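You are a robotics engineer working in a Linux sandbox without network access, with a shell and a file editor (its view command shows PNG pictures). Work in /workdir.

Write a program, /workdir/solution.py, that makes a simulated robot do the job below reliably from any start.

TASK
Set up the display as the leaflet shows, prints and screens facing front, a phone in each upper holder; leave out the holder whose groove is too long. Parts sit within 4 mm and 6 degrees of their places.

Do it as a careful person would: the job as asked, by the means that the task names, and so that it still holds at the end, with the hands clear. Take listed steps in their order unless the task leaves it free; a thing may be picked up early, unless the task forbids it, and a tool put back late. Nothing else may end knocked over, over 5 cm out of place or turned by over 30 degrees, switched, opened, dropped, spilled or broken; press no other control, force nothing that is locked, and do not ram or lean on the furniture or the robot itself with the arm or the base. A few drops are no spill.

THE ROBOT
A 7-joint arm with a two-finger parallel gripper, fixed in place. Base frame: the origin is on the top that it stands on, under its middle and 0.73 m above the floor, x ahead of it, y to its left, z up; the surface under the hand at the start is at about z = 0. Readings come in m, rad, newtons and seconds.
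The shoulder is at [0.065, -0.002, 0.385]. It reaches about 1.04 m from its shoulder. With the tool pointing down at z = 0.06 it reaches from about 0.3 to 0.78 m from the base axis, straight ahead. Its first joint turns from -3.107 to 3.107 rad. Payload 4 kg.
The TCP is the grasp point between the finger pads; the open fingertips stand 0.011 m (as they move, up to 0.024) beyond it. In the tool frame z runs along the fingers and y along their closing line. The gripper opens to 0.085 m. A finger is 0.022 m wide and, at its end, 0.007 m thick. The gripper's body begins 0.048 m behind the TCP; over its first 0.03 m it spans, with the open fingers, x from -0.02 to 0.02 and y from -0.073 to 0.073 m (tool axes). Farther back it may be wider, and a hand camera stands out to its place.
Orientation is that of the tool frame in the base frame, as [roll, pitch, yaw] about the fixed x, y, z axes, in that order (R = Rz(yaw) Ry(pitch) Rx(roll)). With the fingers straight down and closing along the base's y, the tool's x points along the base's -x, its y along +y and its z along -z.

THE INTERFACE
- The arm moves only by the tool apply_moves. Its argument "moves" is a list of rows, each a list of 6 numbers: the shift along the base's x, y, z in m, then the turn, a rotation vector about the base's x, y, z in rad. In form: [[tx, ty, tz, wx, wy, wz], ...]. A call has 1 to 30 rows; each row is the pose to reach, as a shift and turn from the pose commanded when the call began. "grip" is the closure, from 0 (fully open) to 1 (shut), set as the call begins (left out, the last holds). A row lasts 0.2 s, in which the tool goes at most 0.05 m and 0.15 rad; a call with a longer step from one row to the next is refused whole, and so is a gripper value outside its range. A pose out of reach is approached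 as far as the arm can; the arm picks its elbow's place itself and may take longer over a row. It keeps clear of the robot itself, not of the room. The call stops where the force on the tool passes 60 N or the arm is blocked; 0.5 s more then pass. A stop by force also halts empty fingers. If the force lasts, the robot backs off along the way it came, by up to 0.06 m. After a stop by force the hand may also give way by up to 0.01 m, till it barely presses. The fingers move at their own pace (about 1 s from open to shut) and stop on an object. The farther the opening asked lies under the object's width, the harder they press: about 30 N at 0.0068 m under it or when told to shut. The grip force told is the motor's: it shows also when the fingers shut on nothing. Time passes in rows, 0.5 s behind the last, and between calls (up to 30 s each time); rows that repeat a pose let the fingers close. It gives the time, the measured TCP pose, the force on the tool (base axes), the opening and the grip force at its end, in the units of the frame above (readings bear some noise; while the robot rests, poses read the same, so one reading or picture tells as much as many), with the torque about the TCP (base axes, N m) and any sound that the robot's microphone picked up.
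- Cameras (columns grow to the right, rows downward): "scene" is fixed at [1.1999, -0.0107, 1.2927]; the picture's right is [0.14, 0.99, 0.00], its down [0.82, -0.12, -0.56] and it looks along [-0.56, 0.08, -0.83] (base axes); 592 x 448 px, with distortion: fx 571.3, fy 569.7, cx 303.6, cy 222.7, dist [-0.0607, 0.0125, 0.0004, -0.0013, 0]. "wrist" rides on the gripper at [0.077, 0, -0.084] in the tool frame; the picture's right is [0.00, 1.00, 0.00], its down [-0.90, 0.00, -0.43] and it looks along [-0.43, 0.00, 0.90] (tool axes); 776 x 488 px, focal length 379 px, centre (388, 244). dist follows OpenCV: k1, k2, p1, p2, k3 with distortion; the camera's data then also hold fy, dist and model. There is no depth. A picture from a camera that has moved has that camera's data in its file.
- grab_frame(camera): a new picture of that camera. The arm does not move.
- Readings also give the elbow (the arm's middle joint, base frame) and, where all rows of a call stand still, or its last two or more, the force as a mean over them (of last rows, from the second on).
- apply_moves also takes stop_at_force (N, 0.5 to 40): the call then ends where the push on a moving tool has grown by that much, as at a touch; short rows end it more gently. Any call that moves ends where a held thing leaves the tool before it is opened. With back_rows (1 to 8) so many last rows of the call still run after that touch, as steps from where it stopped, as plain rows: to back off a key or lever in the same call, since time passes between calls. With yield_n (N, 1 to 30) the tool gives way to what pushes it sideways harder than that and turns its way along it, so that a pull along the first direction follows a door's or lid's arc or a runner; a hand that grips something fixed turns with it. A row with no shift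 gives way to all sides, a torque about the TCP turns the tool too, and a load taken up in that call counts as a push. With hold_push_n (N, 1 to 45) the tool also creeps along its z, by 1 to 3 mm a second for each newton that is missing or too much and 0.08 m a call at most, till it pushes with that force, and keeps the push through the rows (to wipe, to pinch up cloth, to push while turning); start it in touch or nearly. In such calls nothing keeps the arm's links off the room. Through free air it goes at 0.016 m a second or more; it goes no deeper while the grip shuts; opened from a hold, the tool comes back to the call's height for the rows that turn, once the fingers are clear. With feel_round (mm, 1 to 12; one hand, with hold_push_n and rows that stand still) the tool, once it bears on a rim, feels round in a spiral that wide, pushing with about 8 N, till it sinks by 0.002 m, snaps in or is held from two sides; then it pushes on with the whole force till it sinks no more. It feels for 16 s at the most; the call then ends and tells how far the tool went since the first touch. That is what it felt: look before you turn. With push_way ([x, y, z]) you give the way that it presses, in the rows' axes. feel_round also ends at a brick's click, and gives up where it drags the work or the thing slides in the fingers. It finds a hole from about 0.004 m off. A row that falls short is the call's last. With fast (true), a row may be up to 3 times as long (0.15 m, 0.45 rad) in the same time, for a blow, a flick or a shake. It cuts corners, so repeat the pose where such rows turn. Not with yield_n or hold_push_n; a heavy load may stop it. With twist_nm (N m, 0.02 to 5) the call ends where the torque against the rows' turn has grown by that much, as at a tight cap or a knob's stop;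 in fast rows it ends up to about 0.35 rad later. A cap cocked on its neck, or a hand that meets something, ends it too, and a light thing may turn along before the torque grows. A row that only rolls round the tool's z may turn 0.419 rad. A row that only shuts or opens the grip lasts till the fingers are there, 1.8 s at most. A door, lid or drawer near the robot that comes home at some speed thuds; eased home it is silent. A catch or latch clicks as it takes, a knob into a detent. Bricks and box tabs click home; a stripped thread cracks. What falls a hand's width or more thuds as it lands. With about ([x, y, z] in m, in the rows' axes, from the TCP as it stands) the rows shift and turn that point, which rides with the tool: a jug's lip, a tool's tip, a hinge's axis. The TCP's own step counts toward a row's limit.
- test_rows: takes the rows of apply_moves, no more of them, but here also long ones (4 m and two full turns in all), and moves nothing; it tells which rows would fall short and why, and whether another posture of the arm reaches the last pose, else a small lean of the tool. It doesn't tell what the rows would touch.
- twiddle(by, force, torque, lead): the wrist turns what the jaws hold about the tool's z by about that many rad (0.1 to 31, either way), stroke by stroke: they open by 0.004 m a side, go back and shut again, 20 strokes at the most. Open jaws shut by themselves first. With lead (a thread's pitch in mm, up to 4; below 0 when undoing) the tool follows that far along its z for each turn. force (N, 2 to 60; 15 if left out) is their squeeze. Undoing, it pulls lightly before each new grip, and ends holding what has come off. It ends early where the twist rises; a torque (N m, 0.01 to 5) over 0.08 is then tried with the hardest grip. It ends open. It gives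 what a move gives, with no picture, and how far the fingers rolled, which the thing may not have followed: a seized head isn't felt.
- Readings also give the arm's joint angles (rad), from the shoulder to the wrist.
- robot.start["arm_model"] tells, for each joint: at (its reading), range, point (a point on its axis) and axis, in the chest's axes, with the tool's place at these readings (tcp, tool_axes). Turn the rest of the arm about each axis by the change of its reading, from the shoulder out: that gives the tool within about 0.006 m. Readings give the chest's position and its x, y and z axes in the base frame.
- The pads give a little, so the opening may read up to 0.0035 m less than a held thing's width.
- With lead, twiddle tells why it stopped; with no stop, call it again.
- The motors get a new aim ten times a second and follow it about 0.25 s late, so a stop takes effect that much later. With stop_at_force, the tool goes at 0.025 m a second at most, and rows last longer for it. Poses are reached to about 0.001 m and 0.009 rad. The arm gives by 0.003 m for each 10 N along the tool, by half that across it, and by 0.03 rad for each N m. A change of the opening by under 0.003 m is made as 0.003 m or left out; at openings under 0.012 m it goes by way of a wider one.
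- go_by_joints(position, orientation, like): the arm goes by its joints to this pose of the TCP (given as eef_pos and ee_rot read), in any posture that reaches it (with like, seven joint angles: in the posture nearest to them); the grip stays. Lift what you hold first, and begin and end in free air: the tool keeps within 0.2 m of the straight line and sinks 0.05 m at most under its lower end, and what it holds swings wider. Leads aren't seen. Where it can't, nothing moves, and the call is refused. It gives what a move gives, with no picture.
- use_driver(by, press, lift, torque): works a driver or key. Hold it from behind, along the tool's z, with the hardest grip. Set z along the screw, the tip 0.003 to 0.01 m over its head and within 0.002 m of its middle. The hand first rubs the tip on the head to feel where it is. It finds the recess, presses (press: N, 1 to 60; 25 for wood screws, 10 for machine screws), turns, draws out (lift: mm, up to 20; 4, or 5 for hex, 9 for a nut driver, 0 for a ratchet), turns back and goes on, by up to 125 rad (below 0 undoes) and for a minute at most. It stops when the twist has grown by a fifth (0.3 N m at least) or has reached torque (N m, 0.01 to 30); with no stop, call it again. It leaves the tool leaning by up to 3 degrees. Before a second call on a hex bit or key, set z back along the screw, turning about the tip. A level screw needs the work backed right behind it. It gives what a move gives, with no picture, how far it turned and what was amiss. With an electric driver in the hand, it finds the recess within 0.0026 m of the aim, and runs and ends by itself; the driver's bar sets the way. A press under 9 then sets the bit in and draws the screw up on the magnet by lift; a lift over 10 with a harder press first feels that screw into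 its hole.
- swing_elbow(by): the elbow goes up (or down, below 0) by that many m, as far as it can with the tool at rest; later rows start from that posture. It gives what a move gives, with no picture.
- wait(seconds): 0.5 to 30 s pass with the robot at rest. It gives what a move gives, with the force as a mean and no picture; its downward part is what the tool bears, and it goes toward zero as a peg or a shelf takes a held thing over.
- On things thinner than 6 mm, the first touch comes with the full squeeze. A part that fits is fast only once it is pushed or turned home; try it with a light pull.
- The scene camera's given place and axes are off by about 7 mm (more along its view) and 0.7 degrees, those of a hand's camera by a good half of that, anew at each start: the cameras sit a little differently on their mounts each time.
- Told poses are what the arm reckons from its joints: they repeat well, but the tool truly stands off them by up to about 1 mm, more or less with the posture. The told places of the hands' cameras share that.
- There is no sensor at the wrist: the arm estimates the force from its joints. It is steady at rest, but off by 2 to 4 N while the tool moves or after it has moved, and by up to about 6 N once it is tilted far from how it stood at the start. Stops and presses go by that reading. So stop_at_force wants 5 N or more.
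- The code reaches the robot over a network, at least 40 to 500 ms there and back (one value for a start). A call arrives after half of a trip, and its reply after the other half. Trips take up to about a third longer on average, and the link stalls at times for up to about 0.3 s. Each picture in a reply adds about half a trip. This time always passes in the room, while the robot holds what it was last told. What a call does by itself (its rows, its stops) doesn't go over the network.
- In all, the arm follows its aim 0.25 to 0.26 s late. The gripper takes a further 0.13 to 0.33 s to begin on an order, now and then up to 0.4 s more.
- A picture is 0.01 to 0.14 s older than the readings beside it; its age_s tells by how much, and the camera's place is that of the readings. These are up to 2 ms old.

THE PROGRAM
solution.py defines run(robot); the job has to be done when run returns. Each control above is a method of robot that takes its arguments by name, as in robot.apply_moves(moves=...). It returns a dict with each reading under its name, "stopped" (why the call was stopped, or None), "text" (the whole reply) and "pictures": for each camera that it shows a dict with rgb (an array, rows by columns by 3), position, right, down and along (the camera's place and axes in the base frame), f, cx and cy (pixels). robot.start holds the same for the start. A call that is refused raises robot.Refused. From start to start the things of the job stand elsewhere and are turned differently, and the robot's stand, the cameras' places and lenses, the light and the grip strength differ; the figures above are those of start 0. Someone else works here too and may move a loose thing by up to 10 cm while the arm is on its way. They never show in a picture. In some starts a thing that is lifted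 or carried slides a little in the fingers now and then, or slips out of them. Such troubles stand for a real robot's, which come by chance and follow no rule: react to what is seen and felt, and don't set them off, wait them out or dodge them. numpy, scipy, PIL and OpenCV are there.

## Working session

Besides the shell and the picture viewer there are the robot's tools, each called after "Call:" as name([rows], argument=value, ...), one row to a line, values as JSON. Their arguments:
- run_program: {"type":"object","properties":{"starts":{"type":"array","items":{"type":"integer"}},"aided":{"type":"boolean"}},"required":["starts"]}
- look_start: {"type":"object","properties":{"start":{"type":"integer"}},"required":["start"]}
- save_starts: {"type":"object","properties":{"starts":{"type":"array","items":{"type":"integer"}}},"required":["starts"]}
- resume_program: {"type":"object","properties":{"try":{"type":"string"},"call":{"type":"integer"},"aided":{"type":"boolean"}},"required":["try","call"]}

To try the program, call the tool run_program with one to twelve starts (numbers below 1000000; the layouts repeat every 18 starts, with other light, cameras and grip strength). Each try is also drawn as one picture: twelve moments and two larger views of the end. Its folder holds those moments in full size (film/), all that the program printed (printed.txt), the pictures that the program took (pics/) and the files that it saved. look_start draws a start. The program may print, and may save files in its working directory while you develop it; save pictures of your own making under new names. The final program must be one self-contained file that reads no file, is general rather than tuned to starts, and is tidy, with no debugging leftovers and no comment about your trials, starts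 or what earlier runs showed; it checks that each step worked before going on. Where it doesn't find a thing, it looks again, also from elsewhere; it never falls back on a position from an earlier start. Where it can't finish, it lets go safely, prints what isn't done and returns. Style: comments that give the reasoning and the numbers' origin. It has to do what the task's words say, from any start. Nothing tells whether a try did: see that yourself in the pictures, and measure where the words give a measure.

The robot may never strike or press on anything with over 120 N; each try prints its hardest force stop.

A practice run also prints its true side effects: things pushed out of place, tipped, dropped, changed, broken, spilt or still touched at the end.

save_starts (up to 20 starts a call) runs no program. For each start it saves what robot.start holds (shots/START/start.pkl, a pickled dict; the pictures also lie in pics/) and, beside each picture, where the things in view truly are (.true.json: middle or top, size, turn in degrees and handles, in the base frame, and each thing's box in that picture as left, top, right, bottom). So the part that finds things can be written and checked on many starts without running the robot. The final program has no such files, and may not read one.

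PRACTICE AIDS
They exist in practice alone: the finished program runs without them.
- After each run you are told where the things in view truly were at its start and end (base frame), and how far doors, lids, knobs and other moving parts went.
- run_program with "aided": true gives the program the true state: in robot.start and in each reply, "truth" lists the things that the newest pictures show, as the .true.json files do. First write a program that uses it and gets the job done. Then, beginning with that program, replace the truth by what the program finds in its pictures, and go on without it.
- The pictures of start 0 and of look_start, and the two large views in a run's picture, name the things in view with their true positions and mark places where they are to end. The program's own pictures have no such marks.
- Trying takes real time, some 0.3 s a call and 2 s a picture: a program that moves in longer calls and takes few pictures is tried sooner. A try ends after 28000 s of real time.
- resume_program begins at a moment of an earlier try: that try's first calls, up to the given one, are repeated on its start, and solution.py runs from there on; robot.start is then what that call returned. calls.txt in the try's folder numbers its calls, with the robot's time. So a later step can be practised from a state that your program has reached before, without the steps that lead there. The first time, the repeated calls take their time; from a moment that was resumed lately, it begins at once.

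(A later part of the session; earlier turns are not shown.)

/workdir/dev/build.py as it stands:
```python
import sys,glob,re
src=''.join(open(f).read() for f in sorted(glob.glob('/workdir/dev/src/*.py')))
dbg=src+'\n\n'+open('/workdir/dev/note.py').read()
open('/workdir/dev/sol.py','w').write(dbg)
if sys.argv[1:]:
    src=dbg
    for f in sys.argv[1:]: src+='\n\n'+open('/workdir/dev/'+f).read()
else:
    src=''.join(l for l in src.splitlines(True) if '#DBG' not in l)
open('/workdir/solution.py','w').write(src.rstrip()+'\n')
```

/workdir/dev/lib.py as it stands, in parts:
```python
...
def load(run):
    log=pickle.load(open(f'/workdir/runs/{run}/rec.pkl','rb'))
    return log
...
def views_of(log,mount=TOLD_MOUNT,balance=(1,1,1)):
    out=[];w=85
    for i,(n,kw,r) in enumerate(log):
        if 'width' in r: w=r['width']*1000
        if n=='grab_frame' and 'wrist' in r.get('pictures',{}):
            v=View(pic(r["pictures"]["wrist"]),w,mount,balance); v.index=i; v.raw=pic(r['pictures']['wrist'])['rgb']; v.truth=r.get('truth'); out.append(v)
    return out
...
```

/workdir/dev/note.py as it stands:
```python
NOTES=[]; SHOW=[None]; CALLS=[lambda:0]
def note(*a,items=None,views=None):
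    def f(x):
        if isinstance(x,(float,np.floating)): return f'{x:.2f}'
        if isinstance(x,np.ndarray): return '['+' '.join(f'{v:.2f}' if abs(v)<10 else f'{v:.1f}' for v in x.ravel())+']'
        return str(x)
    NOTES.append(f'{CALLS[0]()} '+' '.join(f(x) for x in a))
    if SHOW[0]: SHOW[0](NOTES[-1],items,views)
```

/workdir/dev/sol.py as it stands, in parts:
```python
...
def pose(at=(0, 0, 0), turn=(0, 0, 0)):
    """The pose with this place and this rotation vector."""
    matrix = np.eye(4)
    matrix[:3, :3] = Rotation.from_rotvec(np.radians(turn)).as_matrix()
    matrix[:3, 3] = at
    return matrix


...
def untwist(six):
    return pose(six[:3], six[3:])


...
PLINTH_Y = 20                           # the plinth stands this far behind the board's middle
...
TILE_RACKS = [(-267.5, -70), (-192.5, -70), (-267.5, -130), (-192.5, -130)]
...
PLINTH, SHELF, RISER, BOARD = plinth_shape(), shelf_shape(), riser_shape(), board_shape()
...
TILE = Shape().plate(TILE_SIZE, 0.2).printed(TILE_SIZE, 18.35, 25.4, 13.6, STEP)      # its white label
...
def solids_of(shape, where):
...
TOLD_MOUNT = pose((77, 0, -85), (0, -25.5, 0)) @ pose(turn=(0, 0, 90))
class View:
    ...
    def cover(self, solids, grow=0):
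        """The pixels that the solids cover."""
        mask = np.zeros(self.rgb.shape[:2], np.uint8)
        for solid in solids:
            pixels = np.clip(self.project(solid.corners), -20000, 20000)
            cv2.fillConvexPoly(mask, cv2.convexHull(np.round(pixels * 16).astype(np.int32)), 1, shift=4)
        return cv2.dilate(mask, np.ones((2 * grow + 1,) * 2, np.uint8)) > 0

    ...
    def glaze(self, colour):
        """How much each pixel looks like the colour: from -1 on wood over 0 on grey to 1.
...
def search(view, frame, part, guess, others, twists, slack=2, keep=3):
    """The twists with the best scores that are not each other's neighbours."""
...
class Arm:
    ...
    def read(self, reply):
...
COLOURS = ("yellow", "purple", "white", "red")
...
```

```bash
cd /workdir/dev; python3 - <<'E'
import pickle,numpy as np
np.set_printoptions(suppress=True,precision=1,linewidth=200)
a=np.array(pickle.load(open('/workdir/runs/052_start133/out.pkl','rb')))
print('bias',(a[:,[3,4,6]]-a[:,:3]).mean(0),(a[:,[3,4,6]]-a[:,:3]).std(0)); print(a[19:,[0,1,2,3,4,6,8,9,11]])
E
(cat exp13.py; echo "SEED=1; N=100; PICK=lambda r:r.uniform(-1,1,3)*(1.3,1.0,1.5)") > ../solution.py
```

```text
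bias [ 0.3 -0.6 -0.3] [0.5 0.5 0.6]
[[  -0.6   -0.5    0.6   -0.3   -1.4    1.    -0.3   -1.4    1. ]
 [   1.    -0.9   -0.9    1.1   -1.4   -1.     1.1   -1.4   -1. ]
 [  -0.4    0.3    0.5   -0.3    0.     0.    -0.3    4.3   -1. ]
 [  -0.8    0.9    1.2    0.4    0.7    1.     0.4    0.7    1. ]
 [  -0.     1.     0.8    0.4    0.7    1.     0.4    0.7    1. ]
 [  -0.5   -0.5    0.5    0.4   -2.1    1.     0.4   -2.1    1. ]
 [  -0.6    0.9   -0.2   -0.3    0.     0.    -8.1  109.6 -180. ]]
```

Call:
resume_program(try="047_start133", call=200, aided=true)

```text
start 133: the program ran to its end; ended at 1587 s after 398 calls; force stops 0; side effects: none; picture: runs/053_start133/film.png
truly, at the start (base frame, m): display riser middle [0.454, -0.013, 0.057], turned 135.0 degrees; display riser middle [0.413, 0.028, 0.057], turned 135.0 degrees; display shelf middle [0.605, -0.022, 0.029], turned -135.0 degrees; green sign middle [0.502, 0.074, 0.062], turned 135.0 degrees; dummy phone middle [0.093, 0.327, 0.085], turned 135.0 degrees; yellow phone holder middle [0.194, 0.385, 0.033], turned 45.0 degrees; yellow name tile middle [0.626, 0.141, 0.027], turned 135.0 degrees; dummy phone middle [0.012, 0.408, 0.085], turned 135.0 degrees; purple phone holder middle [0.204, 0.504, 0.033], turned -128.0 degrees; purple name tile middle [0.573, 0.194, 0.027], turned 135.0 degrees; white phone holder middle [0.272, 0.463, 0.033], turned 45.0 degrees; white name tile middle [0.583, 0.098, 0.027], turned 135.0 degrees; red phone holder middle [0.072, 0.495, 0.032], turned 31.0 degrees; red name tile middle [0.53, 0.151, 0.027], turned 135.0 degrees; display plinth middle [0.33, 0.224, 0.021], turned 135.0 degrees; display ware board middle [0.344,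 0.238, 0.021], turned 135.0 degrees
truly, at the end (base frame, m): display riser middle [0.382, 0.085, 0.061], turned 135.0 degrees; display shelf middle [0.287, 0.181, 0.112], turned 135.0 degrees; green sign middle [0.287, 0.181, 0.165], turned 135.0 degrees; dummy phone middle [0.093, 0.327, 0.085], turned 135.0 degrees; yellow phone holder middle [0.341, 0.115, 0.125], turned 43.0 degrees; yellow name tile middle [0.38, 0.154, 0.114], turned 135.0 degrees; dummy phone middle [0.012, 0.408, 0.085], turned 135.0 degrees; purple phone holder middle [0.122, 0.094, 0.015], turned -94.0 degrees; purple name tile middle [0.573, 0.194, 0.027], turned 135.0 degrees; white phone holder middle [0.409, 0.218, 0.048], turned 45.0 degrees; white name tile middle [0.583, 0.098, 0.027], turned 135.0 degrees; red phone holder middle [0.324, 0.302, 0.047], turned 44.0 degrees; red name tile middle [0.53, 0.151, 0.027], turned 135.0 degrees; display plinth middle [0.331, 0.225, 0.021], turned 135.0 degrees; display ware board middle [0.345, 0.238, 0.021], turned 135.0 degrees; display leaflet middle [0.355, -0.248, 0.133], turned 144.0 degrees
35: -1.10 0.87 1.36 -> 166; gone [ -29.98709242  164.06777747 -110.         -139.          162.        ]
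cycles 36
```

```bash
cd /workdir/dev; python3 build.py; cat > t47.py <<'E'
from lib import *
import glob,os,re
out=[]
for d in sorted(glob.glob('/workdir/runs/04[067]_start*')+glob.glob('/workdir/runs/050_start*')):
    run=os.path.basename(d); N=open(d+'/notes.txt').read()
    m=[np.array(x.split(),float) for x in re.findall(r'\[(.*?)\]',re.search(r'^\d+ mount .*',N,re.M)[0])]
    i=int(re.search(r'^(\d+) tiles',N,re.M)[1]); log=load(run)[:i+1]
    v=views_of(log,TOLD_MOUNT@untwist(m[0]),m[2])[-1]; B=untwist(m[1])@pose((0,-PLINTH_Y,0)); v.wood=solids_of(BOARD,B)[:1]
    C=[v.cover(solids_of(TILE,B@pose((x,y,0)))) for x,y in TILE_RACKS]
    L=np.array([[v.glaze(c)[k].mean() for c in COLOURS] for k in C])
    S=sorted((L[range(4),p].sum() for p in permutations(range(4))),reverse=True)
    out.append((list(L.argmax(1))==[0,1,2,3],S[0]-S[1],S[0],np.diag(L).min()))
a=np.array(out,float); print(len(a),'argmax ok',a[:,0].sum(),'margin/best/min diag: min',a[:,1:].min(0).round(2),'median',np.median(a[:,1:],0).round(2)); print(L.round(2))
E
python3 t47.py
```

```text
48 argmax ok 0.0 margin/best/min diag: min [ 0.13 -0.15 -1.  ] median [ 1.41  1.08 -1.  ]
[[-0.18 -0.21  0.55 -0.21]
 [-0.99 -0.92 -1.    0.39]
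 [-0.12 -1.   -1.   -1.  ]
 [-0.97 -0.21 -1.   -0.42]]
```

```bash
cd /workdir/dev; wc -l src/*; cat src/60_job*
```

```text
   89 src/10_head.py
  256 src/20_shapes.py
  413 src/30_vision.py
  164 src/40_arm.py
  145 src/50_parts.py
  769 src/60_job.py
 1836 total
# -------------------------------------------------------------------------------- the job

APPROACH = 50           # the open hand's straight way to and from a part, along the fingers
SQUEEZE = 8             # an opening this far under a part's width gives the full 30 N
TOUCH = 8               # N; the force reading alone wanders by 4 N in a move
HOVER = 10              # a part is measured this far above its slot
SLIDE = 40              # no part can slide farther down in the fingers and still be held
CLEAR = 50              # a part this far up is out of any rack, and higher than a holder
HIGH = 350              # this high, the hand is over the finished display (250) and the leaflet (280)
NEAR = (7, 8)           # mm and degrees: a part this near its place is in its slot or on its pad
ALLOWED = (4, 6)        # the task's limits
SAFE = (3.2, 4.5)       # those, less what the pictures may err by
GOOD = (2, 3.5)         # what is aimed at, to leave room for later nudges
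COLOURS = ("yellow", "purple", "white", "red")

# At rest a phone leans on the back roll and has its foot against the front one, with no play.
# So it goes in more upright, with 2 mm to spare on each side. It is let go only when it is
# nearly at rest, for a longer fall rocks the holder.
PHONE_ENTRY = pose((0, -6.8, 5.6), (-11, 0, 0))
PHONE_RELEASE = pose((0, -8, 6.2), (-17, 0, 0))
PHONE_REST = pose((0, -9.6, 6.1), (-20.7, 0, 0))


class Job:
    def __init__(self, robot):
        self.arm = Arm(robot)
        self.parts = [Part("robot", ROBOT, np.eye(4))]
        self.plinth = self.board = None
        self.steps = []
        self.load = self.held = self.grasp = None       # the part in the fingers, its pose in the tool

    def add(self, *arguments, **options):
        self.parts.append(Part(*arguments, **options))
        return self.parts[-1]

    def around(self, *parts):
        return Obstacles([other for other in self.parts if other not in (*parts, self.load)])

    # ---- moving

    def route(self, end, opening):
        """Poses up, round and down to `end`, as low as leaves room to everything."""
        arm, room, start = self.arm, self.around(), self.arm.aim
        bodies = [(hand_shape(opening), np.eye(4), 15)]
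        if self.load:
            bodies.append((self.load.shape, self.held, 25))

        def free(poses):
            return all(room.gap(shape, arm.in_reach(tool) @ at, margin + 1) > margin
                       for tool in poses for shape, at, margin in bodies)

        direct = arm.arc(start, end)
        if free([start] + direct):
            return direct
        lowest = max(start[2, 3], end[2, 3])
        for height, bulge in product(np.arange(lowest, max(lowest + 1, 560), 25), (0, 80, 160)):
            up, over = (raised(tool, height - tool[2, 3]) for tool in (start, end))
            across = [up] + arm.arc(up, over, bulge)
            if free(across):
                return arm.straight(start, up) + across + [over] + arm.straight(over, end)
        raise GiveUp("there is no free way for the hand")

    def follow(self, poses, **options):
        """Moves, and makes sure that the load is still in the fingers. Tells if it got there."""
        arrived = self.arm.follow(poses, **options)
        if self.load and not arrived:
            self.arm.follow([self.arm.aim] * 3, touching=True)      # empty fingers close further
        if self.load and self.arm.opening < self.grasp.width - 5:
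            self.load.base, self.load.place = None, self.arm.at @ self.held
            self.load.lost, self.load = True, None
            raise Trouble("it slipped out of the fingers")
        return arrived

    def go(self, end, step=25, **options):
        return self.follow(self.arm.straight(self.arm.aim, end, step), **options)

    def travel(self, end, opening=None):
        """Goes through free air. An upper arm that has twisted past a right angle would take the
        first joint to its end, so it is unwound first; likewise if the hand is held up."""
        arm = self.arm
        for again in (False, True):
            if again or abs(arm.joints[2]) > 100:
                arm.unwind(HIGH + PHONE_SIZE[2] if self.load else HIGH)
            poses = [arm.in_reach(tool) for tool in self.route(end, max(opening or 0, arm.opening))]
            if self.follow(poses + [end], opening=opening):
                return
        raise Trouble("the hand was held up on its way")

    def look(self):
        view = self.arm.look()
        if self.board:
            view.wood = solids_of(BOARD, self.board.where)[:1]
        if self.load:
            view.load = solids_of(self.load.shape, view.tool @ self.held)
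        return view

    def look_at(self, target, distance, spin, pitch=10):
        """A picture of the target; at spin 0 the camera is on the side away from the robot."""
        arm, room = self.arm, self.around()
        outward = np.degrees(np.arctan2(*(target - arm.shoulder)[1::-1]))
        # Near the robot the hand has to stand off and lean out; far from it, it has to lean in.
        ways = [(10 * k, max(pitch - 5 * k, -30)) for k in range(12)] + [(0, pitch + 5 * k) for k in range(1, 9)]
        tools = [arm.viewpoint(target, distance + more, outward + spin, lean) for more, lean in ways]
        easiest = max(tools, key=arm.ease)
        good = (tool for tool in tools if arm.ease(tool) > 15 and room.gap(hand_shape(FULL_OPENING), tool, 25) > 20)
        self.travel(next(good, arm.in_reach(at_least(easiest, HIGH))), FULL_OPENING)
        return self.look()

    def look_round(self, target, distance, turn=0, spread=80, pitch=10):
        return [self.look_at(target, distance, spin + turn, pitch) for spin in (spread, 0, -spread)]

    # ---- finding

    def locate(self, part, views, guess, near, far=None, span=(6, 6, 0, 0, 0, 3)):
        """The standing part's pose near the guess, the share of its edges that bear it out,
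        and the number of their samples that are in sight."""
        twists, lying = lattice(span, (1.5, 1.5, 1.5, 1, 1, 1.5)), attitude(part.shape, guess)
        offset, share, count = fit(views, [guess @ inv(lying)] * len(views), part, lying, self.around(part).solids,
                                   near, near if far is None else far, twists, 0.03 if far is None else 0.1)
        note('fit', part.name, offset, share, count, items=[(part, guess @ inv(lying) @ untwist(offset) @ lying)], views=views) #DBG
        return guess @ inv(lying) @ untwist(offset) @ lying, share * (count > 15), count

    def refresh(self, deck, views):
        """Measures the plinth or the shelf in the views that measure a part on it, so that the
        arm's and the camera's errors cancel. Tells whether it is still there, as far as is seen."""
        where, share, count = self.locate(deck, views, deck.where, (2, 2, 0.5, 0.1, 0.1, 0.5), span=(3, 3, 0, 0, 0, 0))
        if share > 0.5:
            deck.where = where
        return share > 0.5 or count < 80

    def spot_plinth(self, view):
        """The plinth's pose as this view shows it, or None."""
        part, twists = Part("plinth", PLINTH, np.eye(4)), lattice((12, 12, 12, 0, 0, 4), (3, 3, 4, 1, 1, 1))
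        for guess in spot_deck(view, PLINTH_SIZE, LOWER_X, LOWER_PAD_Y):
            for start in search(view, guess, part, np.eye(4), [], twists, 3, 1):
                offset, share, count = refine([view], [guess], part, np.eye(4), [], (10, 10, 10, 1, 1, 3), start,
                                              (7, 4, 2.5, 1.5))
                note('plinth', offset, share, count) #DBG
                # Turned by half a circle the pads still fit, but only two thirds of all edges.
                if share > 0.8 and count > 200:
                    return guess @ untwist(offset)
        return None

    def find_plinth(self):
        """Sweeps the table from above everything, then calibrates the camera on the plinth."""
        arm = self.arm
        arm.unwind(HIGH)
        for radius, azimuth in product((380, 560), (25, -15, 60, -55, 100)):
            where = self.spot_plinth(self.look_at(put(pose(turn=(0, 0, azimuth)), (radius, 0, 30)), 480, 0, 15))
            if where is not None:
                break
        else:
            raise Trouble("the plinth is not to be seen")
        self.plinth = self.add("plinth", PLINTH, pose((*where[:2, 3], BOARD_TOP), (0, 0, heading_of(where))))
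        self.board = self.add("ware board", BOARD, self.plinth.where @ pose((0, -PLINTH_Y, 0)))
        self.add("table and leaflet", ROOM, pose((0, PLINTH_Y, 0)), self.board)
        views, poses = [], []
        for x, spin in ((0, -110), (-150, 0), (150, 0), (0, 110), (60, 55), (-60, -55), (0, 0)):
            view = self.look_at(put(self.plinth.where, (x, -25, PLINTH_SIZE[2])), 300, spin)
            if (where := self.spot_plinth(view)) is not None:
                views.append(view), poses.append(where)
            if len(views) == 4:
                break
        else:
            raise Trouble("the camera can't be calibrated on the plinth")
        arm.mount, self.plinth.where = calibrate(views, self.plinth, poses)
        self.board.where = self.plinth.where @ pose((0, -PLINTH_Y, 0))
        # The bare ware board before the plinth is the colour chart: against grey it has
        # 12 % more red than green and 17 % less blue.
        strip = solids_of(Shape().block((0, -160, -1), (280, 50, 1), 100), self.plinth.where)
        wood = np.median(np.concatenate([view.rgb[view.cover(strip) & ~view.cover(view.fingers, 5)]
                                         for view in views]), axis=0)
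        arm.balance = wood[1] / wood * (1.12, 1, 0.83)
        note('mount', twist(inv(TOLD_MOUNT) @ arm.mount), twist(self.plinth.where), arm.balance) #DBG

    def fit_holder(self, colour, views, guess, others):
        """The holder, short or long and any way round, that covers the colour best near the guess."""
        results = []
        for shape in (HOLDER, LONG_HOLDER):
            part = Part(f"{colour} holder", shape, guess, colour=colour)
            turned = [guess @ pose(turn=(0, 0, angle)) for angle in range(0, 360, 15)]
            best, second = search_outline(views, colour, shape, turned, others)[:2]
            for where in (best, second, best @ pose(turn=(0, 0, 180))):
                offset, share, _ = refine(views, [where] * len(views), part, np.eye(4), others,
                                          (10, 10, 0.3, 0.1, 0.1, 10))
                total, pixels = covered(views, colour, shape, where @ untwist(offset), others)
                results.append((total, total / max(pixels, 1), share, shape, where @ untwist(offset)))
        total, fill, share, shape, where = max(results, key=lambda result: result[0])
        note('holder', colour, shape is HOLDER, fill, share, twist(inv(self.plinth.where) @ where), [int(r[0]) for r in results]) #DBG
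        return (total, shape, where) if fill > 0.4 and share > 0.6 else None

    def find_holders(self, views, middle, levels=(BOARD_TOP,)):
        """Notes each holder that lies loose round the point, at one of these heights."""
        loose = [part for part in self.parts if part.glaze and (part.base is None or part.lost)]
        others = self.around(*loose).solids
        for colour in COLOURS:
            known = {part.shape: part for part in self.parts if part.glaze == colour}
            if known and not any(part in loose for part in known.values()):
                continue
            found = [self.fit_holder(colour, views, guess, others)
                     for level in levels for guess in spot_colour(views, colour, middle, level)]
            taken = []
            for _, shape, where in sorted(filter(None, found), key=lambda entry: -entry[0]):
                if any(shape is other or apart(where, place)[0] < 45 for other, place in taken):
                    continue
                taken.append((shape, where))
                if shape not in known:
                    self.add(f"{colour} holder", shape, where, colour=colour)
                elif known[shape] in loose:
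                    known[shape].stands_at(where)

    def find_shelf(self, shelf, middle, spin=0):
        view = self.look_at(middle, 400, spin)
        fits = [self.locate(shelf, [view], guess, (10, 10, 10, 10, 10, 5), span=(9, 9, 0, 0, 0, 4.5))
                for guess in spot_deck(view, SHELF_SIZE, UPPER_X, UPPER_PAD_Y)]
        where, share, _ = max(fits, key=lambda entry: entry[1])
        if share > 0.7:                 # wrong poses get less than 0.5
            shelf.stands_at(where)
        return view

    def fit_flips(self, part, views, guess):
        """Fits a plate in each of the ways round that have the same outline. Gives the share
        of its edges that agree, their samples' number and its pose."""
        middle, others, fits = pose(part.shape.corners[0].mean(0)), self.around(part).solids, []
        for turn in ((0, 0, 0), (180, 0, 0), (0, 180, 0), (0, 0, 180)):
            where = guess @ middle @ pose(turn=turn) @ inv(middle)
            if part.shape is RISER and tilt_of(where) > 135:        # it can't stand on its peg
                continue
            lying, model = attitude(part.shape, where), part
            if part.shape is RISER and turns_left(RISER, where):
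                model = Part(part.name, fallen_riser_shape(lying[2, :3]), where)
            offset, share, count = refine(views, [where @ inv(lying)] * len(views), model, lying, others,
                                          (4, 4, 4, 5, 5, 5), reaches=(6, 4, 2.5, 1.5))
            in_sight = count > 0.6 * len(part.shape.edges)
            fits.append((share * in_sight, count, where @ inv(lying) @ untwist(offset) @ lying))
        return fits

    def find_plate(self, part, views, middle):
        """Seeks a plate that has fallen or been put down round the point, on any of its faces."""
        centre, others = part.shape.corners[0].mean(0), self.around(part).solids
        twins = [put(other.where, centre) for other in self.parts if other.shape is part.shape and other is not part]
        guesses = [guess for guess in spot_plate(views, part, middle, others)
                   if not part.colour or covered(views, part.colour, part.shape, guess, others)[0] > 0]
        fits = [entry for guess in guesses for entry in self.fit_flips(part, views, guess)
                if all(norm(put(entry[2], centre) - twin) > 15 for twin in twins)]
        share, _, where = max(fits, key=lambda entry: entry[0], default=(0, 0, None))
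        note('plate', part.name, share, np.sort([f[0] for f in fits])[-6:]) #DBG
        if share > 0.75:                # wrong places get up to 0.7
            # A print or a peg adds edges that agree. If neither shows, the smallest turn is the likeliest.
            part.stands_at(max(self.fit_flips(part, views, where), key=lambda entry: (entry[0] - 0.5) * entry[1]
< truncated lines 259-494 >
... part.shape is PHONE else 0.25, 0.3)
        far = (0.5 + swing / 6, 0.5, 20, 0.25, 0.3 + swing / 4, 0.3)
        offset, share, _ = fit([view], [view.tool @ upright], part, inv(upright) @ self.held, self.around().solids,
                               near, far, twists, 0.25 if part.glaze else 0.15)
        self.held = upright @ untwist(offset) @ inv(upright) @ self.held
        if part.glaze:      # from this near, an outline puts a holder 0.8 mm too far from the camera
            self.held = pose((0.8, 0, 0)) @ self.held
        view.load = solids_of(part.shape, view.tool @ self.held)
        note('held', part.name, offset, share, _, items=[(part, view.tool @ self.held)], views=[view]) #DBG
        return share > 0.4

    def check_load(self, view):
        """Measures the load, and makes sure that it is still held by the same faces."""
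        if not self.measure_load(view) or self.arm.opening < self.grasp.width - 3:
            raise Trouble("it has turned or slid too far in the fingers")

    def sight(self, step):
        """Measures the load and its slot in the same two pictures."""
        # A riser hides its own slot from the camera, so that is seen from beside it first.
        aside = -30 * np.sign(step.place[0, 3]) if step.part.shape is RISER else 0
        hover = raised(step.goal, step.depth + HOVER)
        beside = raised(step.goal @ pose((aside, 0, 0)), step.depth + SLIDE) @ inv(self.held)
        if apart(self.arm.aim, beside)[0] > 70:
            self.travel(beside)
        else:
            self.go(raised(self.arm.aim, beside[2, 3] - self.arm.aim[2, 3]), 8)
            self.go(beside, 8)
        views = [self.look()]
        self.check_load(views[0])
        self.go(hover @ inv(self.held), 4, stop_at_force=2 * TOUCH)
        views.append(self.look())
        self.check_load(views[1])
        if not self.refresh(step.deck, views):
            step.deck.lost = True
            raise Trouble(f"the {step.deck.name} is not where it was")

    def peck(self, step):
        """Lowers the load where it is likeliest to go in, given the misses so far. Tells if it did.

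        The camera looks along y, so that is the less sure direction.
        """
        arm, goal, axes = self.arm, step.goal, step.base.where[:3, :3]
        shifts = lattice((3, 3, 0), (0.2, 0.2, 1))
        side, square = int(np.sqrt(len(shifts))), ((shifts * (1.3, 0.8, 0)) ** 2).sum(1)
        chance = np.exp(-square / 0.6) + 0.1 * np.exp(-square / 3)
        for miss in step.misses:
            chance *= 1 - 0.9 * np.exp(-(((shifts - miss)[:, :2] / 0.6) ** 4).sum(1))
        shift = shifts[cv2.GaussianBlur(chance.reshape(side, side), (0, 0), 2.2).argmax()]
        aim = pose(axes @ shift) @ goal
        if step.part.shape is RISER and step.base is self.plinth:
            self.hook_in(raised(aim, step.depth))
        else:
            self.follow([raised(aim, step.depth + 3) @ inv(self.held)] * 2, touching=True)
        # Tiles and holders seat by their own weight, and a press would jolt what stands on the display.
        press = 0.5 if step.part.shape in (TILE, HOLDER) else 5
        for _ in range(2):              # the force reading may end a move with no touch
            self.go(raised(aim, -press) @ inv(self.held), 1.5, touching=True, stop_at_force=TOUCH)
            miss = axes.T @ ((arm.at @ self.held)[:3, 3] - goal[:3, 3])
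            note('down', shift, miss, twist(inv(goal) @ arm.at @ self.held)[3:], arm.force) #DBG
            if miss[2] < 3:
                return True
        step.misses.append(miss)
        return False

    def hook_in(self, mouth):
        """Starts a riser into its slot by its front edge, which has room anywhere along it.

        The edge is rubbed from side to side till it drops in, and is drawn against the slot's
        front wall. When the riser is then set upright, its back edge clears the other wall.
        """
        edge = pose((0, -RISER_SIZE[1] / 2, 0))
        way = ((0, 2, 3, 3), (0, 2, -1.5, 3), (1.5, 2, -1.5, 3), (-1.5, 2, -1.5, 3), (0, 2, -3, 3),     # x, y, z, lean
               (0, -1.2, -3, 3), (0, -1.2, -3, 0), (0, 0, -5, 0))
        poses = [mouth @ edge @ pose(place, (lean, 0, 0)) @ inv(self.held @ edge) for *place, lean in way]
        self.follow([tool for tool in poses for _ in range(3)], touching=True, stop_at_force=2 * TOUCH)

    def set_down(self, where):
        """Stands the load on something flat, or in its rack."""
        part, step = self.load, Step(self.load, self.board, inv(self.board.where) @ where, SLIDE)
        self.go(raised(self.arm.aim, 20), 8)
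        self.travel(raised(where, CLEAR) @ inv(self.held))
        if self.measure_load(self.look()):
            any(self.peck(step) for _ in range(10))
        else:
            self.go(raised(where, -5) @ inv(self.held), 2, touching=True, stop_at_force=TOUCH)
        self.release(None)
        part.stands_at(where)

    def restage(self, part, spots, onward, among=None, limit=np.inf):
        """Moves the part to the spot that costs least to get to and, as `onward` tells, to go on
        from. Tells whether there was one within the limit."""
        best = None
        for where in spots:
            cost = self.choose_grasp(part, part.where, where, limit, among)[1]
            if cost < limit and (cost := max(cost, onward(where))) < limit:
                best, limit = where, cost
        note('restage', part.name, len(spots), limit, None if best is None else twist(inv(self.board.where) @ best)) #DBG
        if best is not None:
            self.take(part, best, among)
            self.lift()
            self.set_down(best)
        return best is not None

    def turn_up(self, step):
        """Turns a fallen plate by a right angle towards upright; the hand leans by half of that
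        at either end. If it has no room for that, the plate is first shifted as it lies."""
        part, shape, quarter = step.part, step.part.shape, pose(turn=(-90, 0, 0))
        ways = [pose(turn=(0, 0, turn)) @ attitude(shape, part.where) for turn in range(0, 360, 90)]
        ways = [lying for lying in ways if turns_left(shape, quarter @ lying) < turns_left(shape, lying)
                and np.ptp(put(lying, shape.corners[0])[:, 0]) < FULL_OPENING]
        for shifted, lying in product((False, True), ways):
            leaning = fallen_grasps(shape, lying, (35, 45, 55))

            def onward(where):
                if shifted:
                    return self.choose_grasp(part, where, where, among=leaning)[1]
                return 0 if turns_left(shape, where) else self.choose_grasp(part, where, step.goal)[1]

            spots = self.free_spots(part, lying if shifted else resting(shape, quarter @ lying))[:300:3]
            if self.restage(part, spots, onward, fallen_grasps(shape, lying, (0, 20)) if shifted else leaning):
                # A print that lay underneath now shows which way round it is.
                middle = put(part.where, shape.corners[0].mean(0))
                return self.find_plate(part.mark_lost(), self.look_round(middle, 340, pitch=-10), middle)
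        raise GiveUp(f"the {part.name} can't be stood up")

    def put_in(self, step):
        part = step.part
        if part.glaze and (cost := self.choose_grasp(part, part.where, step.goal)[1]) > 10:
            # It may be turned awkwardly, and is then put down elsewhere for a clearly better grasp.
            self.restage(part, self.free_spots(part)[:40:3],
                         lambda where: self.choose_grasp(part, where, step.goal, cost)[1], limit=cost - 3)
        tip = np.eye(4)                 # what the part does between going in and being let go
        if part.shape is PHONE:
            # Along the groove, the holder's pad tells its middle about as well as a picture does.
            x = (inv(step.deck.where) @ step.base.where)[0, 3]
            step.entry = pose(((np.sign(x) * UPPER_X - x) / 2, 0, 0)) @ PHONE_ENTRY
            tip = inv(PHONE_ENTRY) @ PHONE_RELEASE
        self.take(part, step.goal @ tip)
        if part.shape is RISER:
            # A miss swings it in the fingers. Stood on the plinth, it is level again.
            part.home = self.plinth.where @ pose((step.place[0, 3] / 2, RISER_Y - 15, PLINTH_SIZE[2]))
        self.lift()
        for _ in range(1 if part.shape is RISER else 8):
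            self.sight(step)
            if self.peck(step):
                if part.shape is PHONE:
                    felt = (self.arm.at @ self.held - step.goal)[2, 3]
                    self.go(raised(step.goal @ tip, felt) @ inv(self.held), 2, touching=True)
                return self.release(step.base)
        raise Trouble("it missed its place")

    def settle(self, step):
        """Sets a part right that is in its place but leans or has shifted, without taking it out.
        A holder with a phone in it is drawn along by the phone."""
        part = next((other for other in self.parts if other.shape is PHONE and other.base is step.part), step.part)
        self.refresh(step.deck, [self.take(part, part.where)])
        shift = step.goal @ inv(step.part.where)
        self.go(raised(shift @ part.where, 0.5) @ inv(self.held), 1.5, touching=True, stop_at_force=2 * TOUCH)
        step.part.base, step.part.place = step.base, step.place
        self.release(part.base)

    def straighten(self, step):
        """Stands the sign up when it leans in its slot. Let go from a grip it may tip again, so
        the fingers only close in on its faces, till it falls back on its foot."""
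        pinch, _ = self.choose_grasp(step.part, step.goal, step.goal, among=SIGN_PINCHES)
        if pinch is None:
            return self.settle(step)
        self.travel(backed_off(step.goal @ pinch.tool, APPROACH), pinch.width)
        if self.go(step.goal @ pinch.tool, 4, stop_at_force=TOUCH):
            self.arm.grip(SIGN_SIZE[1] + 3)
            self.arm.grip(pinch.width)
        self.withdraw()

    # ---- checking

    def measure(self, step, views):
        """Notes where a part that has been put in now is: flat in its place, unless it shows otherwise."""
        part = step.part
        lean = 0 if part.glaze or part.shape in (RISER, SHELF) else 6
        rise = 0 if part.glaze else 3       # a holder can only be up if it is off sideways, too
        where, share, _ = self.locate(part, views, step.base.where @ step.place,
                                      (1.5, 1.5, 0.1, 0.05 + lean / 6, 0.05, 1),
                                      (3, 3, 0.2 + rise, 1 + lean, 1, 2), (6, 6, rise, lean, 0, 3))
        part.lost = share < 0.5
        if not part.lost:
            part.base = step.base
            part.where = where
        note('rests', part.name, twist(inv(step.place) @ part.place), np.array(step.error())) #DBG

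    def attempt(self, step):
        """Puts the part in or sets it right, and looks at the outcome."""
        part = step.part
        if step.within(*NEAR) and part.shape is SIGN and tilt_of(part.where) > 2:
            self.straighten(step)
        elif step.within(*NEAR) and part.shape is not PHONE:
            self.settle(step)
        else:
            if part.shape in (RISER, SHELF):
                self.make_room(self.steps[2])
            self.put_in(step)
        views = [self.look()]
        self.refresh(step.deck, views)
        self.measure(step, views)

    def do(self, step):
        """Carries out a step until a picture shows that it has worked. The job goes on if the
        part is at least near its place, for the last look may find it right after all."""
        part, near_misses, dead_end = step.part, 0, False
        for _ in range(12):
            try:
                self.put_back()
                for each in (step.deck, part):
                    if each.lost:
                        self.refind(each)
                near_misses += step.within(*NEAR)
                if step.within(*(SAFE if part.shape is PHONE else GOOD)) or near_misses > 2:
                    return                      # a phone finds its own rest, which can't be bettered
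                if turns_left(part.shape, part.where):
                    self.turn_up(step)
                else:
                    self.attempt(step)
            except Trouble as trouble:
                print(f"{part.name}: {trouble}")
                note('TROUBLE', part.name, trouble) #DBG
            except GiveUp:
                note('TROUBLE giveup', part.name) #DBG
                if step.within(*NEAR) and not self.load:
                    return
                if dead_end:
                    raise
                dead_end = part.lost = True     # things may have been moved: look again
        if self.load or not step.within(*NEAR):
            raise GiveUp(f"the {part.name} does not get to its place")

    def put_back(self):
        if self.load:
            self.set_down(self.load.home)

    def inspect(self, steps):
        """Looks at the display from three sides and sets right what has shifted, until all is well."""
        for _ in range(4):
            middle = put(self.plinth.where, (0, 0, 100))
            views = self.look_round(middle, 340, spread=60, pitch=-10)
            self.refresh(self.plinth, views)
            for step in steps:
                if step.part.shape is not RISER:        # the shelf hides them, and sits on their pegs
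                    self.measure(step, views)
            wrong = [step for step in steps if not step.within(*SAFE)]
            if not wrong:
                return
            for step in wrong:
                self.do(step)

    def build(self):
        """Works through the steps. What lands on the shelf may jolt a holder there, which is harder
        to set right once its tile or its phone is in; so all is checked before each of those."""
        for count, step in enumerate(self.steps):
            if step.part.shape in (TILE, PHONE) and step.deck is not self.plinth:
                self.inspect(self.steps[:count])
            self.do(step)
        self.inspect(self.steps)

    def finish(self):
        """Lets go of the load, if there is one, and takes the hand well above everything."""
        try:
            self.put_back()
        except (Trouble, GiveUp):
            if self.load:                       # onto whatever is under it
                self.arm.go(raised(self.arm.aim, -self.arm.aim[2, 3]), 3, touching=True, stop_at_force=TOUCH)
                self.release(None)
        self.arm.rise(HIGH + 100)


def run(robot):
    job = Job(robot)
    try:
        job.find_plinth()
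        job.survey()
        job.build()
    except (Trouble, GiveUp, robot.Refused) as trouble:
        print(f"Stopped: {trouble}")
    job.finish()
    left = [step.part.name for step in job.steps if not step.within(*ALLOWED)]
    print("The display is set up." if job.steps and not left else f"Not in place: {', '.join(left) or 'all parts'}.")
```

```bash
cd /workdir/dev; cat src/10_head* src/40_arm*; cat t47.py; cat build.py
```

```text
"""Sets up the phone-holder display in the order of its leaflet.

    risers -> shelf -> sign -> upper holders -> lower holders -> name tiles -> phones

Every part is found by fitting its drawing (edges or outline) to pictures of the hand's
camera. The slots leave half a millimetre a side, no more than the arm scatters, so a part
is measured in the fingers together with its slot, and is then felt into place.

Lengths are in mm and angles in degrees, except in the calls to the robot. A pose is a
4 x 4 matrix. Each part's frame lies in the middle of its underside, with x to the right,
y to the back and z up as the part stands in the finished display.
"""
from collections import namedtuple
from contextlib import suppress
from itertools import permutations, product

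import cv2
import numpy as np
from numpy.linalg import inv, norm
from scipy.spatial.transform import Rotation


class Trouble(Exception):
    """A step has not worked, but may be tried again; the message says how it failed."""


class GiveUp(Exception):
    """A step can't be done."""


# ---------------------------------------------------------------------------------- poses

def pose(at=(0, 0, 0), turn=(0, 0, 0)):
    """The pose with this place and this rotation vector."""
    matrix = np.eye(4)
    matrix[:3, :3] = Rotation.from_rotvec(np.radians(turn)).as_matrix()
    matrix[:3, 3] = at
    return matrix


def twist(matrix):
    """Place and rotation vector of a pose, as six numbers."""
    return np.r_[matrix[:3, 3], np.degrees(Rotation.from_matrix(matrix[:3, :3]).as_rotvec())]


def untwist(six):
    return pose(six[:3], six[3:])


def put(matrix, points):
    return np.asarray(points, float) @ matrix[:3, :3].T + matrix[:3, 3]


def raised(matrix, by):
    return pose((0, 0, by)) @ matrix


def at_least(matrix, height):
    return raised(matrix, max(height - matrix[2, 3], 0))


def heading_of(matrix):
    return np.degrees(np.arctan2(matrix[1, 0], matrix[0, 0]))


def tilt_of(matrix):
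    return np.degrees(np.arccos(np.clip(matrix[2, 2], -1, 1)))


def apart(one, other):
    """Distance and angle between two poses."""
    six = twist(inv(one) @ other)
    return norm(six[:3]), norm(six[3:])


def sine(angle):
    return np.sin(np.radians(angle))


def wrapped(angle):
    return (angle + 180) % 360 - 180


def pointing_down(heading, front=0, right=0):
    """A hand whose camera is on the side `heading`, its wrist leaning to -y and to +x."""
    return (pose(turn=(front, 0, 0)) @ pose(turn=(0, right, 0))
            @ pose(turn=(0, 0, heading)) @ pose(turn=(180, 0, 0)))


# ------------------------------------------------------------------------------------ arm

class Arm:
    """Moves the hand by rows, and keeps track of where it is and of how the wrist is wound."""

    def __init__(self, robot):
        self.robot = robot
        self.read(robot.start)
        self.aim = self.at                      # where the last command should bring the hand
        model = robot.start["arm_model"]
        chest = np.array(robot.start["chest position"])
        shoulder, elbow, wrist, tcp = ((np.array(point) + chest) * 1000
                                       for point in (*model["point"][1::2], model["tcp"]))
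        self.shoulder = shoulder
        self.upper_arm, self.forearm, self.hand = norm(elbow - shoulder), norm(wrist - elbow), norm(tcp - wrist)
        bend = model["range"][3][1]
        # Fully folded, with 5 mm more for the joints' offsets to the side.
        self.least_reach = 5 + np.sqrt(self.upper_arm ** 2 + self.forearm ** 2
                                       + 2 * self.upper_arm * self.forearm * np.cos(bend))
        self.most_reach = self.upper_arm + self.forearm - 12        # with the elbow still a little bent
        self.mount, self.balance = TOLD_MOUNT, np.ones(3)

    def read(self, reply):
        self.at = np.eye(4)
        self.at[:3, :3] = Rotation.from_euler("xyz", reply["ee_rot"]).as_matrix()
        self.at[:3, 3] = np.array(reply["eef_pos"]) * 1000
        self.opening = reply["width"] * 1000
        self.force = np.array(reply["force"]) #DBG
        self.joints = np.degrees(reply["joint angles"])
        self.stopped = reply["stopped"]

    def polar(self, tool):
        """Azimuth and radius of the wrist, the TCP's height, the hand's lean and its spin.

        Lean and spin count from the radial direction; at spin 0 the camera is on the far
        side and the last joint in the middle of its range.
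        """
        wrist = tool[:3, 3] - self.hand * tool[:3, 2] - self.shoulder
        azimuth = np.degrees(np.arctan2(wrist[1], wrist[0]))
        local = pose(turn=(0, 0, -azimuth)) @ tool
        axis = np.cross((0, 0, 1), -local[:3, 2])
        lean = axis / max(norm(axis), 1e-9) * (180 - tilt_of(local))
        return np.array([azimuth, norm(wrist[:2]), tool[2, 3], *lean[:2], heading_of(pose(turn=-lean) @ local)])

    def from_polar(self, azimuth, radius, height, lean_x, lean_y, spin):
        tool = pose(turn=(0, 0, azimuth)) @ pose((radius, 0, 0), (lean_x, lean_y, 0)) @ pointing_down(spin)
        tool[:3, 3] += self.shoulder + self.hand * tool[:3, 2]
        tool[2, 3] = height
        return tool

    def ease(self, tool):
        """How well the arm reaches the pose: the margin, in mm, to being folded or stretched."""
        reach = norm(tool[:3, 3] - self.hand * tool[:3, 2] - self.shoulder)
        return min(reach - self.least_reach, self.most_reach - reach)

    def in_reach(self, tool):
        """The pose, shifted to or from the shoulder's axis as far as the arm needs."""
        polar, height = self.polar(tool), (tool[:3, 3] - self.hand * tool[:3, 2] - self.shoulder)[2]
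        radii = np.sqrt(np.maximum(np.square([self.least_reach, self.most_reach]) - height ** 2, 0))
        polar[1] = np.clip(polar[1], *radii)
        return self.from_polar(*polar)

    def arc(self, start, end, bulge=0):
        """Poses round the shoulder from start to end; the wrist turns the way that unwinds it."""
        first, last = self.polar(start), self.polar(end)
        q = self.joints
        heading = q[0] - q[2] * np.cos(np.radians(q[1])) - q[4] * np.cos(np.radians(q[1] + q[3])) + q[6]
        wound = heading - self.polar(self.at)[0]
        if abs(first[5]) > 100:
            first[5] = wound + wrapped(first[5] - wound)
        if abs(last[5]) > 170 and abs(first[5]) > 100:
            last[5] = first[5] + wrapped(last[5] - first[5])
        change = np.abs(last - first)
        length = np.radians(change[0]) * max(first[1], last[1]) + change[1] + change[2] + np.pi * bulge
        count = int(max(length / 25, (change[0] + change[3] + change[4] + change[5]) / 6)) + 1
        return [self.from_polar(*(first + (last - first) * share + (0, bulge * np.sin(np.pi * share), 0, 0, 0, 0)))
                for share in np.arange(1, count + 1) / count]

    @staticmethod
    def straight(start, end, step=25, angle_step=5):
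        distance, angle = apart(start, end)
        count = int(max(distance / step, angle / angle_step)) + 1
        turn = twist(inv(start) @ end)[3:]
        poses = [start @ pose(turn=turn * k / count) for k in range(1, count + 1)]
        for k, each in enumerate(poses, 1):
            each[:3, 3] = start[:3, 3] + (end[:3, 3] - start[:3, 3]) * k / count
        return poses

    def rows(self, poses):
        """The poses as shifts and turns from the aim; the turns run on past half a circle."""
        rows, last = [], np.zeros(3)
        for each in poses:
            turn = Rotation.from_matrix(each[:3, :3] @ self.aim[:3, :3].T).as_rotvec()
            other = turn * (1 - 2 * np.pi / max(norm(turn), 1e-9))
            last = min(turn, other, key=lambda vector: norm(vector - last))
            rows.append([float(value) for value in (*(each[:3, 3] - self.aim[:3, 3]) / 1000, *last)])
        return rows

    def follow(self, poses, opening=None, touching=False, **options):
        """Runs through the poses. Returns whether it got to the last one.

        In free air, half of the remaining error is put down to the arm's sag and lag, and
        is made up for in the next move.
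        """
        if opening is not None:
            options["grip"] = float(np.clip(1 - opening / FULL_OPENING, 0, 1))
        # A row may be 50 mm and 8.6 degrees long.
        poses = [each for pair in zip([self.aim] + poses, poses) for each in self.straight(*pair, 48, 8)]
        for first in range(0, len(poses), 26):
            chunk = poses[first:first + 26]
            self.read(self.robot.apply_moves(moves=self.rows(chunk), **options))
            self.aim = chunk[-1]
            distance, angle = apart(self.aim, self.at)
            if self.stopped or distance > 4 or angle > 2.5:
                self.aim = self.at
                return False
            # The elbow drifts aside as the hand spins. Down there the forearm might sweep the display.
            if not touching and "stop_at_force" not in options and (np.abs(self.joints[1:3]) > (55, 30)).all():
                self.read(self.robot.swing_elbow(by=0.3))
                note('swung', self.joints, twist(inv(self.aim) @ self.at)) #DBG
        if not touching:
            self.aim = self.aim @ untwist(twist(inv(self.aim) @ self.at) / 2)
        return True

    def go(self, end, step=25, **options):
        return self.follow(self.straight(self.aim, end, step), **options)

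    def rise(self, height):
        self.follow([self.in_reach(tool) for tool in self.straight(self.aim, at_least(self.aim, height))])

    def unwind(self, height):
        """Goes up, and there into the posture with the elbow on top and the arm untwisted."""
        self.rise(height + 50)                  # the hand may sink that far on the way
        azimuth, *_, spin = self.polar(self.aim)
        note('unwind', self.joints) #DBG
        angles = Rotation.from_matrix(self.aim[:3, :3]).as_euler("xyz")
        with suppress(self.robot.Refused):      # then nothing has moved
            self.read(self.robot.go_by_joints(position=(self.aim[:3, 3] / 1000).tolist(), orientation=angles.tolist(),
                                              like=np.radians((azimuth, 0, 0, 100, 0, 70, spin)).tolist()))
            self.aim = self.at
        note('unwound', self.joints) #DBG

    def grip(self, opening):
        """Sets the opening and waits for the fingers, which take up to 1.8 s."""
        self.follow([self.aim], opening=opening, touching=True)
        for _ in range(3):
            before = self.opening
            self.follow([self.aim], touching=True)
            if abs(self.opening - before) < 0.3:
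                break

    def look(self):
        picture = self.robot.grab_frame(camera="wrist")["pictures"]["wrist"]
        return View(picture, self.opening, self.mount, self.balance)

    def viewpoint(self, target, distance, heading, pitch=0):
        """The hand's pose that shows the target a little above the picture's middle, clear of
        the fingers. With a pitch of 25 degrees the camera looks straight down."""
        tool = pointing_down(heading) @ pose(turn=(0, pitch, 0))
        camera = tool @ self.mount
        tool[:3, 3] = target - put(camera, (0, -0.17 * distance, distance))
        return tool


from lib import *
import glob,os,re
out=[]
for d in sorted(glob.glob('/workdir/runs/04[067]_start*')+glob.glob('/workdir/runs/050_start*')):
    run=os.path.basename(d); N=open(d+'/notes.txt').read()
    m=[np.array(x.split(),float) for x in re.findall(r'\[(.*?)\]',re.search(r'^\d+ mount .*',N,re.M)[0])]
    i=int(re.search(r'^(\d+) tiles',N,re.M)[1]); log=load(run)[:i+1]
    v=views_of(log,TOLD_MOUNT@untwist(m[0]),m[2])[-1]; B=untwist(m[1])@pose((0,-PLINTH_Y,0)); v.wood=solids_of(BOARD,B)[:1]
    C=[v.cover(solids_of(TILE,B@pose((x,y,0)))) for x,y in TILE_RACKS]
    L=np.array([[v.glaze(c)[k].mean() for c in COLOURS] for k in C])
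    S=sorted((L[range(4),p].sum() for p in permutations(range(4))),reverse=True)
    out.append((list(L.argmax(1))==[0,1,2,3],S[0]-S[1],S[0],np.diag(L).min()))
a=np.array(out,float); print(len(a),'argmax ok',a[:,0].sum(),'margin/best/min diag: min',a[:,1:].min(0).round(2),'median',np.median(a[:,1:],0).round(2)); print(L.round(2))
import sys,glob,re
src=''.join(open(f).read() for f in sorted(glob.glob('/workdir/dev/src/*.py')))
dbg=src+'\n\n'+open('/workdir/dev/note.py').read()
open('/workdir/dev/sol.py','w').write(dbg)
if sys.argv[1:]:
    src=dbg
    for f in sys.argv[1:]: src+='\n\n'+open('/workdir/dev/'+f).read()
else:
    src=''.join(l for l in src.splitlines(True) if '#DBG' not in l)
open('/workdir/solution.py','w').write(src.rstrip()+'\n')
```

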